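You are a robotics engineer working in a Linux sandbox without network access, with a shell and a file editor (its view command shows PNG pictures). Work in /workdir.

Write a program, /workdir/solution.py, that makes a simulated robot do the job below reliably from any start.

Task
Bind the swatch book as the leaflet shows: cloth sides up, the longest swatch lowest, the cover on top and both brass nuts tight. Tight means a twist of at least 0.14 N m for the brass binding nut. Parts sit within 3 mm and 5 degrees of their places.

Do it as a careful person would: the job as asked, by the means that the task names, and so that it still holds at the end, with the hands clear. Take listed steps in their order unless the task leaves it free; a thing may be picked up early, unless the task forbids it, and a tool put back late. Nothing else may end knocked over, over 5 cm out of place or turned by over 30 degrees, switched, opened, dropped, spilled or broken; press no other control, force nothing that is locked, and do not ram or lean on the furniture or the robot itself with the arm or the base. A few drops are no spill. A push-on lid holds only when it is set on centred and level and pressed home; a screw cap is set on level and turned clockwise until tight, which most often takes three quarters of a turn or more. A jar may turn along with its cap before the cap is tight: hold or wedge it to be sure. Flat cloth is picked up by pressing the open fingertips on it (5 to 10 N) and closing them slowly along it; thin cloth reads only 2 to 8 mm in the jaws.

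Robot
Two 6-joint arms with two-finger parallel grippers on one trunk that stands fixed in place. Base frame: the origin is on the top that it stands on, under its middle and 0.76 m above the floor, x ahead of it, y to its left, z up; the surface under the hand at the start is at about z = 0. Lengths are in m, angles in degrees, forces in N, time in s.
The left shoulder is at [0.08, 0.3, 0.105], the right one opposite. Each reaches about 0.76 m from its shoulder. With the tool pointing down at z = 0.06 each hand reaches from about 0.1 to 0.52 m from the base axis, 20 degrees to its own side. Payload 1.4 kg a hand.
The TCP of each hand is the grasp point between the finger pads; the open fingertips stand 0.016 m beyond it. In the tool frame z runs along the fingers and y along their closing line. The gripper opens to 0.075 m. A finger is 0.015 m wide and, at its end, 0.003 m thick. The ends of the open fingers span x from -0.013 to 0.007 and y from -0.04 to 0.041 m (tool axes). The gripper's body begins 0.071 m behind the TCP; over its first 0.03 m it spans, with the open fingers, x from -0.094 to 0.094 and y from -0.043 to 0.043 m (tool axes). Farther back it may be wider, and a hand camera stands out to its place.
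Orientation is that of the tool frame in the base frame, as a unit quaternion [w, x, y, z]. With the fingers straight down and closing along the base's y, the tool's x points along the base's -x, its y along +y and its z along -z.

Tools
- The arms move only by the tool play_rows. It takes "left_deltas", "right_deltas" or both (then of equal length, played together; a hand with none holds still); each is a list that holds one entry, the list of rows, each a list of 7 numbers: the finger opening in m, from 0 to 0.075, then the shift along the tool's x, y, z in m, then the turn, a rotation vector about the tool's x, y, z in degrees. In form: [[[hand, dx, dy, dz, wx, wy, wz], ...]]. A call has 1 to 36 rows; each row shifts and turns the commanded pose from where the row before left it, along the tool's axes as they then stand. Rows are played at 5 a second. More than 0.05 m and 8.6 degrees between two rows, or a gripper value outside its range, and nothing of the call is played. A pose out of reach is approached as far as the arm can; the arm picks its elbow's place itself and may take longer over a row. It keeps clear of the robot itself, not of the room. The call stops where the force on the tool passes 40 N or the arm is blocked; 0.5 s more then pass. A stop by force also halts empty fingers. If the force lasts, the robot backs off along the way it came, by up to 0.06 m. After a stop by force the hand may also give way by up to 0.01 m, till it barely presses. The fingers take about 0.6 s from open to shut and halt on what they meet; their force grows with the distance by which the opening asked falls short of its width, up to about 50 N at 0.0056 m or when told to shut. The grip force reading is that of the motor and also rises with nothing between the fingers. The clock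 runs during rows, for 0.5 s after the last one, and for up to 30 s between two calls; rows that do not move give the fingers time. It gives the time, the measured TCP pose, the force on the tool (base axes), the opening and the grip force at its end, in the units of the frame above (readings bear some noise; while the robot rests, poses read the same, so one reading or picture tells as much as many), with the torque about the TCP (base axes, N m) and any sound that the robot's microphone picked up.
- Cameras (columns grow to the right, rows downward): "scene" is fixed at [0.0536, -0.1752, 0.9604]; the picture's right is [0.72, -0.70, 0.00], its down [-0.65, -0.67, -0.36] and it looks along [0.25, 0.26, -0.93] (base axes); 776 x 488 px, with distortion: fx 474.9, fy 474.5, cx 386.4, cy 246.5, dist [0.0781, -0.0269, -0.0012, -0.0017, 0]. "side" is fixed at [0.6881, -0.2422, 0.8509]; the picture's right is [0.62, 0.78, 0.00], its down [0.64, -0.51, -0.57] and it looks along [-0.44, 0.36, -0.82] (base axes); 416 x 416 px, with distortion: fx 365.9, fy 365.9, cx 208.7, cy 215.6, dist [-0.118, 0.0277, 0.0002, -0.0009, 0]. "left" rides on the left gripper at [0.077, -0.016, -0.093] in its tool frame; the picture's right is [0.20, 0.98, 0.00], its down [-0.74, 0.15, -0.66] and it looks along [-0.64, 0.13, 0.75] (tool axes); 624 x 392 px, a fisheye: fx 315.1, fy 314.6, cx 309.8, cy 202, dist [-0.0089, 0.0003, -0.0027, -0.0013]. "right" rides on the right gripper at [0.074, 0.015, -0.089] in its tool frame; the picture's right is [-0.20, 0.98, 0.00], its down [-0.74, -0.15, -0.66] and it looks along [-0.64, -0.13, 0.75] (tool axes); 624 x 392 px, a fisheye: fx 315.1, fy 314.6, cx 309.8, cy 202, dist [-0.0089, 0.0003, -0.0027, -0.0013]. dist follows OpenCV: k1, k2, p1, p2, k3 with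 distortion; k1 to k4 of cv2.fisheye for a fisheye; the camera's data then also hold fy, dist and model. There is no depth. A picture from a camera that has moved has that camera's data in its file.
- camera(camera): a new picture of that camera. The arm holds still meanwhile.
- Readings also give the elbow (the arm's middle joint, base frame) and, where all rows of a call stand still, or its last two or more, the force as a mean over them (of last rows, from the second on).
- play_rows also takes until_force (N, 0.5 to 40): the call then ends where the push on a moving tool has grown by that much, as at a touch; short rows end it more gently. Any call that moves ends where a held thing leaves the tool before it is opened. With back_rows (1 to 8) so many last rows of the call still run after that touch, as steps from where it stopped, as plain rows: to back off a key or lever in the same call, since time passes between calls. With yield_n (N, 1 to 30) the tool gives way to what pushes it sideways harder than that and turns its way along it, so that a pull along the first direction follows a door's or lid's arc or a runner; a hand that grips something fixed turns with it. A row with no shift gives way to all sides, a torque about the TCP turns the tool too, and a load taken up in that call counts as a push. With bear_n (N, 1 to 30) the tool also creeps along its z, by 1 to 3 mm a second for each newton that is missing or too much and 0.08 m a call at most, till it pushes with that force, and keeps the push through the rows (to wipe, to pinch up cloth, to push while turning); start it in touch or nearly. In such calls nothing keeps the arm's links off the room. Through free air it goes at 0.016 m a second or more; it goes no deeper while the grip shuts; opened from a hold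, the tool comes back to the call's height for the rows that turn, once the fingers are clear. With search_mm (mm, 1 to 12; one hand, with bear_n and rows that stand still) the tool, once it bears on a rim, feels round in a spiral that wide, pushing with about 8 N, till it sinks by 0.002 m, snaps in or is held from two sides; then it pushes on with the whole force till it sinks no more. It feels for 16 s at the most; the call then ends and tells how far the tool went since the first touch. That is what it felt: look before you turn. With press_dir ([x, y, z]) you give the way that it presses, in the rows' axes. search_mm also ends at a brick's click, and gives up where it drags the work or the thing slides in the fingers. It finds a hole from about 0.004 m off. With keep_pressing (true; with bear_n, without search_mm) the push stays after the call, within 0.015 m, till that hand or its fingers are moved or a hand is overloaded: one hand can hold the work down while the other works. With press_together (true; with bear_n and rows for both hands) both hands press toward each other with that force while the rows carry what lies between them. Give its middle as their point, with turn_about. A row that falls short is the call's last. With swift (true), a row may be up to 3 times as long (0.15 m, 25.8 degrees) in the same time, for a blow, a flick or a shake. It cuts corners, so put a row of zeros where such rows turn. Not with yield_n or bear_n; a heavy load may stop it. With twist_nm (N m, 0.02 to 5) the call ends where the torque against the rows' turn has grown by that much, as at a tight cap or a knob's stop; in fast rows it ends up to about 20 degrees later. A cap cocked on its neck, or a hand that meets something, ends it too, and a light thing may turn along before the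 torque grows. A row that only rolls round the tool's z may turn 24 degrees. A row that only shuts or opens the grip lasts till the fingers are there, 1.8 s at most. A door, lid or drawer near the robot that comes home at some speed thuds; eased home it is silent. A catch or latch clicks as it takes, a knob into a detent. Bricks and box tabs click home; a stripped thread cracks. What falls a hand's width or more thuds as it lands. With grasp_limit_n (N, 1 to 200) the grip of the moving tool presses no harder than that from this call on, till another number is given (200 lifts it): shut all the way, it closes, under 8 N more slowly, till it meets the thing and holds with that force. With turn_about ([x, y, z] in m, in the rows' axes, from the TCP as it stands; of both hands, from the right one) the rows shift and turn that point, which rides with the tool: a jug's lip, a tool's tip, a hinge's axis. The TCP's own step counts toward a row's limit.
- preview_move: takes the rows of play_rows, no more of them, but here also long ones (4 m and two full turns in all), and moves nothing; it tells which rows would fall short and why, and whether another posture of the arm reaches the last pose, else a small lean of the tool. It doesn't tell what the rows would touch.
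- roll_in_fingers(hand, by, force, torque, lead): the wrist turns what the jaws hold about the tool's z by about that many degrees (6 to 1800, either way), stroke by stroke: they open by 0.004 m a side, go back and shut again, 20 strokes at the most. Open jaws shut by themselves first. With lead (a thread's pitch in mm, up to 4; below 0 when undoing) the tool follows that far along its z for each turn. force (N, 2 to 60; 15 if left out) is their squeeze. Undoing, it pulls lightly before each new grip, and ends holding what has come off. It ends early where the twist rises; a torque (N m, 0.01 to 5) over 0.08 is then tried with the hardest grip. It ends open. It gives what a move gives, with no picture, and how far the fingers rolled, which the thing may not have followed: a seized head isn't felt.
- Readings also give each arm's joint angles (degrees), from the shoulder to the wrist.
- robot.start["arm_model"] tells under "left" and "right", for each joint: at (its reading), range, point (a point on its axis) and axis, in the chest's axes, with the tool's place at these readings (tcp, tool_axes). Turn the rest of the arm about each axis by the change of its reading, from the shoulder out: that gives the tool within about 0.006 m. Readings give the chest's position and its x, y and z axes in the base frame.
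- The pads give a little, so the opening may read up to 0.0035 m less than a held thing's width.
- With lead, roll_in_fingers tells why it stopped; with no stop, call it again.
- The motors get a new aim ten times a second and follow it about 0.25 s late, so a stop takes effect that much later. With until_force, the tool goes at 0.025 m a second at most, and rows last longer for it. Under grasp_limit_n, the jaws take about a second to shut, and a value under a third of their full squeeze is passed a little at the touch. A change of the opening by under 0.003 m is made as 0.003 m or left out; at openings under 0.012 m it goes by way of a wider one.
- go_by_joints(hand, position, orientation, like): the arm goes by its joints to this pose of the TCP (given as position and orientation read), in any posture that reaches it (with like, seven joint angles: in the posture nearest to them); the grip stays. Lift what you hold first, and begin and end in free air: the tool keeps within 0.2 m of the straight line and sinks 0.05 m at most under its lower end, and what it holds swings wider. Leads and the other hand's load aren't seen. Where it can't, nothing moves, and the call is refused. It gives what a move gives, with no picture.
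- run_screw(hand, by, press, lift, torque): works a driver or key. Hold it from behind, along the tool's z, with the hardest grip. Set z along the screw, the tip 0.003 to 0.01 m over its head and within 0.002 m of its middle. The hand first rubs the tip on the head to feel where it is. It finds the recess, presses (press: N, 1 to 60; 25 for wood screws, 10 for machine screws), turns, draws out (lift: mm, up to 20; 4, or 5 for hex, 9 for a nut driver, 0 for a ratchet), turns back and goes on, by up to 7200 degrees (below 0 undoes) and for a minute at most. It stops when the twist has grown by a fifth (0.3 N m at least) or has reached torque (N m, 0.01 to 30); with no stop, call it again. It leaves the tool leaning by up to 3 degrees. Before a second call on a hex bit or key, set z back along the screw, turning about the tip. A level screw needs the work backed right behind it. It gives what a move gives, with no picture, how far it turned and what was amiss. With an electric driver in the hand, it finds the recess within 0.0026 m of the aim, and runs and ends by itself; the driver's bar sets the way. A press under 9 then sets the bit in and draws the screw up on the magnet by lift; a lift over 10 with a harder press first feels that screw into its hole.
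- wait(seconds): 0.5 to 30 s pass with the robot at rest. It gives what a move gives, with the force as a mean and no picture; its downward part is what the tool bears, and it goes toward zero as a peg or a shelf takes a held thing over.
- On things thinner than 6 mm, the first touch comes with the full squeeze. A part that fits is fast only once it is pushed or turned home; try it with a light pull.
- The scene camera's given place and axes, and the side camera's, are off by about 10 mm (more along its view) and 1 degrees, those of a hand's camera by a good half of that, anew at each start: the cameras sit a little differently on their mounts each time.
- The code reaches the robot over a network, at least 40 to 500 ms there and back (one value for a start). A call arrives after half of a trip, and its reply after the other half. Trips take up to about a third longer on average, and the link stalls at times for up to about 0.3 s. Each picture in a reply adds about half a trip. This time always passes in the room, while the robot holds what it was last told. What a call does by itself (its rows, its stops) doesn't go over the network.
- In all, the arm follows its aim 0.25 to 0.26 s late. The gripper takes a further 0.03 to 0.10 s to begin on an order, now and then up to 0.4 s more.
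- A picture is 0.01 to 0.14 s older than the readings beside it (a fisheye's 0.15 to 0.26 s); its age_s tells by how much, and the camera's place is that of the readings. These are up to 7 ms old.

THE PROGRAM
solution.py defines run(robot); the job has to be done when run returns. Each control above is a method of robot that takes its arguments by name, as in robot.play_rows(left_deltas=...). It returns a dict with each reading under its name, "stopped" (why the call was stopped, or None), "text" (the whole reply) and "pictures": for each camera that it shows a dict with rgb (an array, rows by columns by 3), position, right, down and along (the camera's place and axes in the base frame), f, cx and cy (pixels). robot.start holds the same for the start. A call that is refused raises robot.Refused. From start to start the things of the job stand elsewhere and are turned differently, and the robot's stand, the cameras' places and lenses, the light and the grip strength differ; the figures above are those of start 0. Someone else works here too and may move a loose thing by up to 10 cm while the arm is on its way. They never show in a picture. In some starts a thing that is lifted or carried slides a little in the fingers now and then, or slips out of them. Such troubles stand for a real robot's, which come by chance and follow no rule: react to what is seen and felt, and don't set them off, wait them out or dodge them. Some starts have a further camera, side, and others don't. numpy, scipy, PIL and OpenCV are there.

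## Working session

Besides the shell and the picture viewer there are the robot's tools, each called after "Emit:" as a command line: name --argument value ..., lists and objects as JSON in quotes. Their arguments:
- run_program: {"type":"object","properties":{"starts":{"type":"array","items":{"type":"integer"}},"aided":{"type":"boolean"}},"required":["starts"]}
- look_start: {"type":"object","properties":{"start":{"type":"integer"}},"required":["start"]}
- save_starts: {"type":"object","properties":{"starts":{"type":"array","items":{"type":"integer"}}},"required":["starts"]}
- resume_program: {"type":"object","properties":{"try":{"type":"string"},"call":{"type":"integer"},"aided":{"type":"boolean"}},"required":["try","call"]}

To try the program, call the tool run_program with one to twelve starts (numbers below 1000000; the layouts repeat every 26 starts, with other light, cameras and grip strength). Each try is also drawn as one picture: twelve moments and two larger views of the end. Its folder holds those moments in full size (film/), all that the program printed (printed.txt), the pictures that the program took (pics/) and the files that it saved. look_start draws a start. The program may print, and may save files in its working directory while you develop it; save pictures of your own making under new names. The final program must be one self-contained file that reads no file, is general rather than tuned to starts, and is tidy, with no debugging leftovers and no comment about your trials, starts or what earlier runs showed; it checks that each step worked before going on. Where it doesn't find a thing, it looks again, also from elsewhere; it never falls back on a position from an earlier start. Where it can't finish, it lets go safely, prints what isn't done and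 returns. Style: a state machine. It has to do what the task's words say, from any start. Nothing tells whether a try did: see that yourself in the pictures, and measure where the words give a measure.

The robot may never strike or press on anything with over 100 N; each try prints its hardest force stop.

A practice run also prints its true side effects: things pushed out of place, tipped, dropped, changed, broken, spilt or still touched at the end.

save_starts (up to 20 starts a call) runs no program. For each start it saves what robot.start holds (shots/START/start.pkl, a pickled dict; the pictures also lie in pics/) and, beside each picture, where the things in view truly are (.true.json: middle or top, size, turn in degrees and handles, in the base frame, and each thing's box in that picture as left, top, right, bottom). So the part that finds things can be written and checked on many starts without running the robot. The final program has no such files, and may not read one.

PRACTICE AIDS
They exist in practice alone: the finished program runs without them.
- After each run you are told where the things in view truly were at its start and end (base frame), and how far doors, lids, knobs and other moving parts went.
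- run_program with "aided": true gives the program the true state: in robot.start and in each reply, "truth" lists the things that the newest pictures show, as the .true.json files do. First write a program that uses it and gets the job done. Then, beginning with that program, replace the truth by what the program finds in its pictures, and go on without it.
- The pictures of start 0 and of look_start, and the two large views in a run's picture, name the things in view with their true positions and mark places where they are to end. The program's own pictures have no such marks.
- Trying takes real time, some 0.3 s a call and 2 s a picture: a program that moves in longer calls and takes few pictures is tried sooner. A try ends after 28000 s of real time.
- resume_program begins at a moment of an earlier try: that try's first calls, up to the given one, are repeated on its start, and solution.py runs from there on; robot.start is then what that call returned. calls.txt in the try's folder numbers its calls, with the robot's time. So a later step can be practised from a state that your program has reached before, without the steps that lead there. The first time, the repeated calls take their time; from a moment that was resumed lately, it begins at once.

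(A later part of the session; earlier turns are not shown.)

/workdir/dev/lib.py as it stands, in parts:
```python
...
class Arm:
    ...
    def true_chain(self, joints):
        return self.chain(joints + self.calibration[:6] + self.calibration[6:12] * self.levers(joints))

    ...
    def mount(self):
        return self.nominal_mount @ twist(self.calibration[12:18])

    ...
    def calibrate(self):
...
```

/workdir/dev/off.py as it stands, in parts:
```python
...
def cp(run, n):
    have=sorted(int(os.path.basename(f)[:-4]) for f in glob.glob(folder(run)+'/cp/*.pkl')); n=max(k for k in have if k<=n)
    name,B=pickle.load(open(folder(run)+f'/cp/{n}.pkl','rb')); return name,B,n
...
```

```bash
cd /workdir && show(){ echo "== $1 $2"; grep -n -B$3 -A$4 -m1 "SETBACK.*$2" runs/016_start$1/log.txt | grep -v "  book\|settled" | cut -c1-225; }; show 39 "not in the fing" 8 10; show 41 "fell short" 10 22; show 42 "held thing" 8 18; show 35 "not where" 5 7; grep -h "leant\|!" runs/016_*/log.txt | grep -v "torque grew" | cut -c1-200
```

```text
== 39 not in the fing
283- 686.1 #322 approach [10] left
284-    seen 0@(257,-106,17,-0)
285-    measure (257.1 -107.7 7.1 yaw -0.0 tilt 0.0 0.0) rim:47/48 bore:20/20 wall:20/22 TRUE(274 -102 7 yaw -129 tilt 0) TRUE(280 136 54 yaw 58 tilt 0)
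286-    plan left (257.1 -107.7 14.1 yaw -90.0 tilt 0.0 0.0) S 10  over 0
287- 694.7 #325 grasp [10] left
288-    measure (257.3 -107.7 7.3 yaw -90.0 tilt 0.0 0.0) rim:43/48 bore:20/20 wall:19/22 TRUE(274 -102 7 yaw -129 tilt 0) TRUE(280 136 54 yaw 58 tilt 0)
289- 705.3 #330 line_up [10] left
290-    held NOT SEEN [-0.3 -2.2 -1.1 | -0.0 0.1 -0.3] at [193.7 -7.9 31.8 | -0.1 0.1 -0.6] rim:20/48 bore:18/20 wall:10/22 op 19.5 TRUE(278 -103 86 yaw -131 tilt 1) TRUE(280 136 54 yaw 58 tilt 0)
291:  SETBACK it is not in the fingers as it should be
292- 705.3 #331 recover [10] left
293- 707.4 #332 set_down [10] left
294-    held  [-3.6 -0.3 2.5 | -0.7 3.9 -0.3] at [192.0 -4.3 35.6 | -0.7 3.8 -0.4] rim:29/48 bore:18/20 wall:9/22 op 19.5 TRUE(279 -105 86 yaw -131 tilt 1) TRUE(280 136 54 yaw 58 tilt 0)
295-    held  [2.8 -2.4 7.8 | -1.1 34.8 -0.0] at [-29.1 90.6 31.7 | -0.4 31.4 0.5] rim:31/48 bore:20/20 wall:4/22 op 19.5 TRUE(375 122 79 yaw -131 tilt 3) TRUE(280 136 54 yaw 58 tilt 0)
296-    seen 0@(363,116,14,-0)
297- 722.8 #342 choose [10] left
298-    plan left (362.6 116.4 13.8 yaw 90.0 tilt 0.0 0.0) S 0  over 0
299- 722.8 #343 approach [10] left
300-    seen 0@(364,116,14,0)
301-    measure (363.8 115.6 7.0 yaw 0.0 tilt 0.0 0.0) rim:48/48 bore:20/20 wall:21/22 TRUE(380 118 7 yaw -131 tilt 0) TRUE(280 136 54 yaw 58 tilt 0)
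== 41 fell short
22-    plan right (389.7 -68.8 17.0 yaw -93.2 tilt 0.0 0.0) S -15 via stopover over 0
23-  45.4 #32 approach [0] right
24-    seen 174@(382,-72,20,-92)
25-    measure (373.8 -137.0 15.3 yaw -92.4 tilt 0.0 0.0) spine:18/18 near:49/50 far:41/50 hole 0:18/20 hole 1:16/20 end:9/14 TRUE(382 -133 15 yaw -93 tilt 0)
26-    plan right (375.9 -86.6 17.3 yaw -92.4 tilt 0.0 0.0) S -8 via stopover over 0
27-  54.0 #40 grasp [0] right
28-    measure (371.7 -138.0 15.0 yaw -92.5 tilt 0.0 0.0) spine:0/0 near:48/48 far:41/44 hole 0:5/6 hole 1:15/20 end:10/14 TRUE(382 -133 15 yaw -93 tilt 0)
29-  63.9 #45 set_down [0] right
30-    held  [-0.5 -0.1 2.0 | -0.1 0.5 0.0] at [257.9 72.5 75.9 | -0.9 0.1 -3.3] spine:0/0 near:34/34 far:22/22 hole 0:0/0 hole 1:15/20 end:0/0 op 54.3 TRUE(381 -133 89 yaw -94 tilt 1)
31-    ! 53 play_rows {} right hand out of reach, approached as far as the arm can: row 12 (row 12: the arm would meet the other arm; short by 0.003 m and 1.0 degrees)
32:  SETBACK the right arm was stopped: it fell short
33-  75.9 #53 recover [0] right
34-    ! 54 play_rows {} right hand out of reach, approached as far as the arm can: row 1 (row 1: the arm would meet the other arm; short by 0.007 m and 0.0 degrees)
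35-  78.6 #55 set_down [0] right
36-    held  [0.2 -0.3 1.8 | -0.1 0.2 0.2] at [79.0 -99.0 74.1 | 0.1 -0.4 -91.3] spine:0/0 near:25/34 far:19/21 hole 0:0/0 hole 1:15/20 end:0/0 op 54.3 TRUE(159 87 80 yaw 178 tilt 4)
37-    held  [0.1 -0.1 2.2 | 0.7 0.3 0.1] at [29.9 -215.2 61.9 | 0.6 0.3 90.8] spine:0/0 near:33/35 far:20/20 hole 0:0/0 hole 1:15/20 end:0/0 op 54.3 TRUE(141 139 68 yaw 1 tilt 1)
38-    seen 141@(208,-83,18,-92)
39-  94.5 #68 choose [0] right
40-    plan left (84.5 139.7 4.0 yaw 0.3 tilt 0.0 0.0) S 0  over 0
41-  94.5 #69 approach [0] right
42-    seen 172@(96,141,3,0)
43-    measure (145.6 141.0 1.7 yaw 0.6 tilt 0.0 0.0) spine:18/18 near:41/50 far:31/50 hole 0:18/20 hole 1:18/20 end:14/14 TRUE(141 139 2 yaw 0 tilt 0)
44-    plan left (95.1 140.5 3.7 yaw 0.6 tilt 0.0 0.0) S 0  over 0
45- 108.0 #73 grasp [0] left
46-    measure (146.7 141.1 2.0 yaw 0.7 tilt 0.0 0.0) spine:0/0 near:29/43 far:40/47 hole 0:0/0 hole 1:18/20 end:12/14 TRUE(141 139 2 yaw 0 tilt 0)
47- 116.9 #78 line_up [0] left
48-    held NOT SEEN [0.2 3.0 -1.6 | 0.4 -0.2 0.0] at [27.5 -189.4 71.5 | 0.1 0.3 89.8] spine:0/0 near:30/32 far:4/36 hole 0:0/0 hole 1:5/20 end:12/14 op 54.0 TRUE(141 132 84 yaw 0 tilt 0)
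49-  SETBACK it is not in the fingers as it should be
50- 116.9 #79 recover [0] left
51- 118.3 #80 set_down [0] left
52-    held NOT SEEN [0.2 3.0 -1.6 | 0.4 -0.2 0.0] at [28.6 -190.6 71.4 | -0.0 0.2 89.8] spine:0/0 near:31/32 far:6/36 hole 0:0/0 hole 1:4/20 end:10/14 op 54.0 TRUE(140 131 85 yaw 0 tilt 0)
53-    held NOT SEEN [0.2 3.0 -1.6 | 0.4 -0.2 0.0] at [-41.5 -120.0 63.8 | 0.1 -0.1 -0.1] spine:0/0 near:32/32 far:7/36 hole 0:0/0 hole 1:5/20 end:11/14 op 54.0 TRUE(157 154 77 yaw -90 tilt 1)
54-    seen 86@(398,166,14,-61)
== 42 held thing
132-    plan right (368.1 -99.3 17.0 yaw -96.2 tilt 0.0 0.0) S -15 via stopover over 0
133- 234.6 #146 approach [5] right
134-    seen 119@(393,-110,6,-96)
135-    measure (391.6 -131.5 2.0 yaw -95.7 tilt 0.0 0.0) spine:18/18 near:33/34 far:20/20 hole 0:13/20 hole 1:14/20 end:8/11 TRUE(395 -130 15 yaw -96 tilt 0)
136-    plan right (393.9 -108.6 4.0 yaw -95.7 tilt 0.0 0.0) S -8 via stopover over 0
137- 243.3 #151 grasp [5] right
138-    measure (395.1 -129.8 2.0 yaw -95.6 tilt 0.0 0.0) spine:18/18 near:27/34 far:34/34 hole 0:12/20 hole 1:10/20 end:9/14 TRUE(395 -130 15 yaw -96 tilt 0)
139-    ! 156 play_rows {} stopped in row 4 (right hand): the held thing left the tool; the commanded pose is now the measured one
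140:  SETBACK the right arm was stopped: stopped in row 4 (right hand): the held thing left the tool; the commanded pose is now the measured one
141- 253.2 #156 recover [5] right
142-    seen 108@(232,-97,9,-96) 119@(398,-108,5,-95)
143- 256.7 #159 choose [5] right
144-    plan right (397.9 -107.8 4.6 yaw -95.0 tilt 0.3 1.3) S -8 via stopover over 0
145- 256.7 #162 approach [5] right
146-    seen 109@(231,-96,7,-96) 119@(398,-107,4,-95)
147-    measure (397.9 -129.5 1.9 yaw -95.1 tilt 0.0 0.0) spine:18/18 near:33/34 far:34/34 hole 0:5/20 hole 1:16/20 end:10/14 TRUE(395 -131 15 yaw -96 tilt 0)
148-    plan right (400.0 -106.6 3.9 yaw -95.1 tilt 0.0 0.0) S -8 via stopover over 0
149- 260.0 #167 grasp [5] right
150-    measure (398.0 -130.1 2.0 yaw -95.3 tilt 0.0 0.0) spine:18/18 near:33/34 far:34/34 hole 0:11/20 hole 1:15/20 end:7/14 TRUE(395 -131 15 yaw -96 tilt 0)
151- 270.4 #172 set_down [5] right
152-    held  [-0.9 0.1 1.6 | -0.6 -0.3 -0.0] at [299.3 112.6 52.4 | -1.4 -0.7 -6.0] spine:18/18 near:25/25 far:15/15 hole 0:16/20 hole 1:12/20 end:14/14 op 54.6 TRUE(391 -132 99 yaw -96 tilt 1)
153-    held  [-0.9 0.0 1.7 | -0.6 0.1 -0.0] at [150.4 143.4 43.2 | -0.5 0.0 14.9] spine:18/18 near:24/25 far:15/15 hole 0:13/20 hole 1:10/20 end:14/14 op 54.6 TRUE(430 16 94 yaw -75 tilt 1)
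154-    seen 118@(430,42,-13,-74)
155- 282.7 #182 choose [5] right
156-    plan left (429.7 42.1 -12.7 yaw -73.8 tilt -0.3 1.4) S 8  over 0
157- 282.7 #183 approach [5] right
158-    seen 119@(400,30,2,-76)
== 35 not where
213-    DONE the swatch of 98 mm
214- 430.9 #292 choose [8] left
215-    plan left (415.3 99.8 17.0 yaw -79.9 tilt 0.0 0.0) S 0  over 0
216- 430.9 #293 approach [8] left
217-    seen 
218:  SETBACK it is not where it was seen
219- 433.6 #295 recover [8] left
220-    seen 86@(406,86,16,-81)
221- 435.8 #298 choose [8] left
222-    plan left (406.1 86.4 16.0 yaw -81.3 tilt 0.1 0.4) S 0  over 0
223- 435.8 #299 approach [8] left
224-    seen 86@(406,85,17,-81)
225-    measure (406.8 78.4 15.0 yaw -81.4 tilt 0.0 0.0) spine:17/18 near:24/25 far:25/25 hole 0:10/20 hole 1:19/20 end:14/14 TRUE(416 88 15 yaw -80 tilt 0)
    ! 230 play_rows {} stopped in row 15 (left hand): the held thing left the tool; the commanded pose is now the measured one
    ! 53 play_rows {} right hand out of reach, approached as far as the arm can: row 12 (row 12: the arm would meet the other arm; short by 0.003 m and 1.0 degrees)
    ! 54 play_rows {} right hand out of reach, approached as far as the arm can: row 1 (row 1: the arm would meet the other arm; short by 0.007 m and 0.0 degrees)
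    ! 156 play_rows {} stopped in row 4 (right hand): the held thing left the tool; the commanded pose is now the measured one
    ! 332 play_rows {} the right forearm leant on something, up to 5 N
```

```bash
cd /workdir && grep -B6 -A3 "leant" runs/016_*/log.txt | cut -c1-220; cat > dev/t22.py <<'E'
exec(open('/workdir/dev/off.py').read())
import re
# sequential height prediction of loose plates, learning their tilt only
rows=[]
for run in sorted(glob.glob('/workdir/runs/01[56]_*')):
    run=os.path.basename(run); name,B,n=cp(run,10**6)
    for side,a in B.arms.items():
        S=a.sightings; a.sightings=[]; a.calibration=a.PRIOR.copy(); out=[]; last=None
        for j,l,ic,info,h in S:
            if h is not None and h<.03:
                z0=(a.true_chain(j)[0]@a.mount@ic)[2,3]
                cov=np.linalg.inv(info); cov[5,5]+=1; a.sightings.append((j,l,ic,np.linalg.inv(cov),h)); a.calibrate()
                T=a.true_chain(j)[0]@a.mount@ic
                if last is None or np.linalg.norm(last-T[:2,3])>.02: out.append(f"{(z0-h)*1e3:.0f}>{(T[2,3]-h)*1e3:.0f}"+('t' if h<.01 else ''))
                last=T[:2,3]
            else:
                a.sightings.append((j,l,ic,info,h)); 
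                if len(a.sightings)<30 or len(a.sightings)%4==0: a.calibrate()
        if out: print(run[2:],side[0],' '.join(out),flush=True)
E
time python3 dev/t22.py
```

```text
runs/016_start44/log.txt-    plan right (493.1 -155.5 14.0 yaw 0.0 tilt 0.0 0.0) S 30 via stopover over 1
runs/016_start44/log.txt- 500.2 #325 approach [10] left
runs/016_start44/log.txt-    seen 0@(457,-153,15,-0)
runs/016_start44/log.txt-    measure (458.1 -152.6 7.0 yaw -0.0 tilt 0.0 0.0) rim:48/48 bore:20/20 wall:17/22 TRUE(281 237 54 yaw 177 tilt 0) TRUE(483 -150 7 yaw 104 tilt 0)
runs/016_start44/log.txt-    plan right (458.1 -152.6 14.0 yaw 15.0 tilt 0.0 0.0) S 20 via stopover over 0
runs/016_start44/log.txt- 515.1 #331 grasp [10] right
runs/016_start44/log.txt:    ! 332 play_rows {} the right forearm leant on something, up to 5 N
runs/016_start44/log.txt-    measure (457.8 -154.9 7.0 yaw 15.0 tilt 0.0 0.0) rim:45/48 bore:20/20 wall:20/22 TRUE(281 237 54 yaw 177 tilt 0) TRUE(483 -150 7 yaw 104 tilt 0)
runs/016_start44/log.txt- 527.1 #336 set_down [10] right
runs/016_start44/log.txt-    held  [1.5 0.0 0.4 | 0.0 -0.0 0.1] at [355.8 159.2 34.6 | -0.6 0.4 104.7] rim:36/48 bore:20/20 wall:8/22 op 19.9 TRUE(281 237 54 yaw 177 tilt 0) TRUE(479 -152 89 yaw 104 tilt 1)
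5_start0 l -1>-1 1>1t -1>-1 -2>-2 2>2t -2>-2 -2>-2
5_start0 r -5>-5 -1>-1 -3>-3 -1>-1
5_start1 l 1>0 2>1 2>2 3>3 1>1t 0>0 2>2 2>2 1>1 -1>-1 0>0t
5_start12 l -2>-2 1>1t -1>-1
5_start12 r -1>-1 -1>-1
5_start18 l 1>1 1>0 -1>-1 2>2 -1>-1 1>1t 1>1 -1>-1 -2>-2
5_start18 r -5>-20
5_start2 l 1>-1 2>2 -0>-1 3>3 -1>-1 -2>-1 1>1 -1>-1 -3>-3
5_start21 l -1>-2 -0>-0t -1>-1 -2>-2 -2>-2 0>1
5_start21 r -4>-4 -2>-2 -4>-4 -1>-1
5_start24 l 3>3
5_start25 l 2>2 -1>-1 1>1t -2>-2 -2>-2
5_start25 r -2>-2 3>3 -0>-0 1>1 -3>-3
5_start4 r -3>-2
5_start5 l 2>1t -2>-3
5_start5 r 0>0
5_start7 l 3>2 3>3 -2>-2 6>6 0>0 -1>-1 2>2 -1>-1 -2>-2
5_start9 l -2>-2
5_start9 r -3>-3 4>4t
6_start27 l 0>-0 2>2 2>1 3>3 -0>-0 1>0 0>0 -1>-1 -2>-2
6_start30 l -1>-2 -1>-1t
6_start30 r -2>-2
6_start31 l -2>-2 5>5t -1>-1 -4>-4 -3>-3 -1>-1
6_start31 r -4>-4 -1>-1 -1>-1 -1>-0
6_start32 l 6>5 -3>-3 -2>-2 2>2t -2>-2 -4>-5
6_start32 r 6>7t 9>9t 8>8t 10>10t
6_start34 l -0>-0 -0>-0t -1>-1 -2>-2 0>1t 1>1t -1>-1 -1>-1
6_start34 r -2>-2 1>1 -5>-6 -0>-0
6_start35 l -2>-2 -1>-1t -1>-2 -4>-4 -3>-3 0>0
6_start35 r -3>-3 -1>-1 -2>-2 -1>-1
6_start38 l -1>-1 -1>-1t -1>-1 -3>-3 -2>-2 -1>-1
6_start38 r -3>-3 -1>-1 -1>-1 -0>-0
6_start39 l -1>-1 -1>-1 -2>-2 -2>-2 -1>-1
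6_start39 r -2>-2 -0>-0 -2>-2 -1>-1
6_start41 l -1>-1t -1>-1t 1>1 1>0 4>4 -1>-1 1>1t 1>1 -2>-2 -2>-2
6_start41 r 4>-13 -13>-15
6_start42 l 2>1 1>1 -0>-0 3>3 -1>-1 -2>-1t 2>2t 2>2 -1>-1 -2>-2
6_start42 r 3>6t
6_start44 l 2>1 0>0 -1>-2 2>2 -1>-1 2>2t -0>-0 -2>-2 -3>-3
6_start44 r -3>-19
6_start50 l 3>2 1>1
real	0m10.776s
user	0m10.928s
sys	0m0.024s
```

```bash
cd /workdir; wc -l src/*.py; cat build.sh; cat src/a_head.py
```

```text
  213 src/a_head.py
  147 src/b_picture.py
  160 src/c_find.py
  316 src/d_arm.py
  151 src/e_parts.py
  610 src/f_binder.py
 1597 total
#!/bin/bash
cd /workdir; cat src/*.py > dev/lib.py; cat dev/lib.py "$@" > solution.py; python3 -m py_compile solution.py && wc -l solution.py
"""Bind the canvas swatch book: swatches, longest first, then the cover and the two nuts."""
from dataclasses import dataclass, replace
from functools import partial
from itertools import chain, product
from operator import itemgetter

import cv2
import numpy as np
from scipy.spatial.transform import Rotation

MM = 0.001
DEG = np.pi / 180


# --------------------------------------------------------------------------------------------
# Poses are 4 x 4 matrices. A twist is a rotation vector followed by a shift.
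# --------------------------------------------------------------------------------------------

def pose(axes=None, origin=(0, 0, 0)):
    result = np.eye(4)
    if axes is not None:
        result[:3, :3] = axes
    result[:3, 3] = origin
    return result


def twist(vector):
    return pose(cv2.Rodrigues(np.array(vector[:3], float))[0], vector[3:])


def untwist(frame):
    return np.r_[Rotation.from_matrix(frame[:3, :3]).as_rotvec(), frame[:3, 3]]


def shift(x=0.0, y=0.0, z=0.0):
    return pose(None, (x, y, z))


def turn(x=0.0, y=0.0, z=0.0):
    return twist((x, y, z, 0, 0, 0))


def inverse(frame):
    return pose(frame[:3, :3].T, -frame[:3, :3].T @ frame[:3, 3])


def carry(frame, points):
    return np.asarray(points, float) @ frame[:3, :3].T + frame[:3, 3]


def flat(x, y, z, yaw):
    return shift(x, y, z) @ turn(z=yaw)


def yaw_of(frame):
    return np.arctan2(frame[1, 0], frame[0, 0])


def tilt_of(frame):
    return np.arccos(np.clip(frame[2, 2], -1, 1))


def levelled(frame, z):
    return flat(frame[0, 3], frame[1, 3], z, yaw_of(frame))


def apart(one, other):
    return np.linalg.norm((one - other)[:2, 3])


def angle_between(one, other):
    return np.arccos(np.clip((np.sum(one[:3, :3] * other[:3, :3]) - 1) / 2, -1, 1))


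def unit(vector):
    return vector / np.linalg.norm(vector)


def wrapped(angle):
    return (angle + np.pi) % (2 * np.pi) - np.pi


def adjoint(frame):
    """The matrix that takes a twist from the frame's own axes to its parent's."""
    axes, origin = frame[:3, :3], frame[:3, 3]
    return np.block([[axes, np.zeros((3, 3))], [np.cross(origin, axes.T).T, axes]])


def spread(tilt, yaw, across, height):
    """The covariance of a twist with these standard deviations."""
    return np.diag(np.square([tilt, tilt, yaw, across, across, height]))


def blend(start, end, share):
    step = untwist(inverse(start) @ end)
    return start @ twist(step * share)


# --------------------------------------------------------------------------------------------
# The kit. A plate's frame lies in its top face, midway between its holes, with x to its free
# end. The jig's frame lies on the table, midway between its posts, with x along the book.
# --------------------------------------------------------------------------------------------

LENGTHS = [length * MM for length in (175, 164, 153, 142, 131, 120, 109, 98, 87)]
WIDTH, THICKNESS, LABEL = 55 * MM, 4 * MM, 9.5 * MM
HOLES, HOLE_RADIUS, SPINE = (-24 * MM, 24 * MM), 3.5 * MM, -37 * MM
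POST_TOP, POST_RADIUS, BACK_TOP, REST_TOP = 57 * MM, 2.66 * MM, 11 * MM, 13 * MM
NUT_RADIUS, NUT_HEIGHT, NUT_HEAD, NUT_BORE = 10.4 * MM, 14 * MM, 9 * MM, 2.9 * MM
THREAD_PITCH, THREAD_TURNS = 1 * MM, 5.6
JIG_MIDDLE = 53.25 * MM
BENCH = (0.0, 0.62), (-0.38, 0.64)
LEAFLET_FOOT, LEAFLET_LEAN, LEAFLET_SIDE = 0.53, 0.5, 0.33

FINGER_EDGES = np.array([[4.23, 0.25, 17.18], [-7.57, -0.34, 14.56], [-55.45, 2.44, -39.83],
                         [5.78, 2.55, 16.25], [5.87, 7.42, -11.16], [6.0, 21.48, -45.13]]) * MM
FINGERTIP, WIDE_OPEN, TRAVEL = 16 * MM, 75 * MM, 100 * MM
HAND = np.array(list(product((-0.094, 0.094), (-0.043, 0.043), (-0.071, -0.12))))
WRIST, WRIST_BULGE = np.array([(0, 0, -0.165), (0, 0, -0.24)]), np.array([[0.125], [0.09]])
DOWNWARD, PADS = pose(np.diag([-1.0, 1.0, -1.0])), shift(z=10 * MM)
ROUGHLY = spread(3 * DEG, 3 * DEG, 0.02, 0.015)


# --------------------------------------------------------------------------------------------
# Outlines: what a camera at `eye` sees of a thing, as named runs of points with tangents.
# --------------------------------------------------------------------------------------------

def line(start, end, count, margin=2 * MM):
    start, end = np.array(start, float), np.array(end, float)
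    length = np.linalg.norm(end - start)
    along = (end - start) / length
    steps = np.linspace(margin, length - margin, count)[:, None]
    return np.hstack([start + steps * along, np.tile(along, (count, 1))])


def arc(centre, radius, count, middle=0.0, span=2 * np.pi):
    angle = middle + ((np.arange(count) + 0.5) / count - 0.5) * span
    cos, sin, zero = np.cos(angle), np.sin(angle), np.zeros(count)
    return np.c_[np.array(centre) + radius * np.c_[cos, sin, zero], -sin, cos, zero]


def cylinder_sides(x, radius, low, high, eye, count):
    away = np.arctan2(-eye[1], x - eye[0])
    touch = np.pi / 2 + np.arcsin(min(1.0, radius / max(np.hypot(eye[1], x - eye[0]), MM)))
    feet = [(x + radius * np.cos(angle), radius * np.sin(angle)) for angle in (away - touch, away + touch)]
    return np.vstack([line((*foot, low), (*foot, high), count, MM) for foot in feet]), away


def plate_outline(length, eye, with_end=True):
    end, half = SPINE + length, WIDTH / 2
    count = round(length / (3.5 * MM))
    runs = {"spine": line((SPINE, half, 0), (SPINE, -half, 0), 18),
            "near": line((SPINE, -half, 0), (end, -half, 0), count),
            "far": line((end, half, 0), (SPINE, half, 0), count),
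            "hole 0": arc((HOLES[0], 0, 0), HOLE_RADIUS, 20),
            "hole 1": arc((HOLES[1], 0, 0), HOLE_RADIUS, 20)}
    if with_end:
        runs["end"] = line((end, -half, 0), (end, half, 0), 14)
    return runs


def jig_outline(eye):
    inner, rails, board = np.array([[91.15, 29.6, 10.1], [103.2, 39.95, 10.1], [104.9, 43.0, 5.5]]) * MM
    middle = np.array([JIG_MIDDLE, 0, 0])
    runs = {"inner": [], "outer": []}
    for axis, count in ((0, 16), (1, 40)):
        for sign in (1, -1):
            out = sign * (eye - middle)[axis]
            outermost = max((rails, board, board * (1, 1, 0)),
                            key=lambda edge: (edge[axis] - out) / (eye[2] - edge[2]))
            for name, edge in (("inner", inner), ("outer", outermost)):
                ends = np.tile(edge, (2, 1))
                ends[:, axis] *= sign
                ends[0, 1 - axis] *= -1
                runs[name].append(line(*(ends + middle), count, 4 * MM))
    return {name: np.vstack(parts) for name, parts in runs.items()}


def posts_outline(stack_top, indices, eye):
    runs = {}
    for index in indices:
        sides, away = cylinder_sides(HOLES[index], POST_RADIUS, stack_top, POST_TOP - 3 * MM, eye, 12)
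        tip = arc((HOLES[index], 0, POST_TOP), 2.05 * MM, 8, away, 2.4)
        runs[f"post {index}"] = np.vstack([sides, tip])
    return runs


def nut_outline(eye):
    """The nut's frame lies in its top face."""
    sides, away = cylinder_sides(0, NUT_RADIUS, -NUT_HEAD, 0, eye, 4)
    return {"rim": arc((0, 0, 0), NUT_RADIUS, 48), "bore": arc((0, 0, 0), NUT_BORE, 20),
            "wall": np.vstack([sides, arc((0, 0, -NUT_HEAD), NUT_RADIUS, 14, away + np.pi, 110 * DEG)])}


def finger_outline(opening, eye):
    corner = FINGER_EDGES + (0, opening / 2, 0)
    run = np.vstack([line(corner[0], corner[1], 6, 1.5 * MM), line(corner[1], corner[2], 20, 3 * MM),
                     line(corner[3], corner[4], 12, 1.5 * MM), line(corner[4], corner[5], 20, 3 * MM),
                     line(corner[0], corner[3], 2, 0.5 * MM)])
    return {"one": run, "other": run * (1, -1, 1, 1, -1, 1)}


def box_edges(x_range, y_range, z_range):
    """Points along the top and bottom rims of a box."""
    corners = [(x_range[0], y_range[0]), (x_range[1], y_range[0]), (x_range[1], y_range[1]), (x_range[0], y_range[1])]
    return np.vstack([line((*corners[i - 1], z), (*corners[i], z), 12, 0)[:, :3] for i in range(4) for z in z_range])


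def patch(x_range, half_width):
    """Points that cover a level rectangle."""
    xs, ys = (np.linspace(low, high, int((high - low) / (8 * MM)) + 2) for low, high in (x_range, (-half_width, half_width)))
    return np.array([(x, y, 0) for x in xs for y in ys])
```

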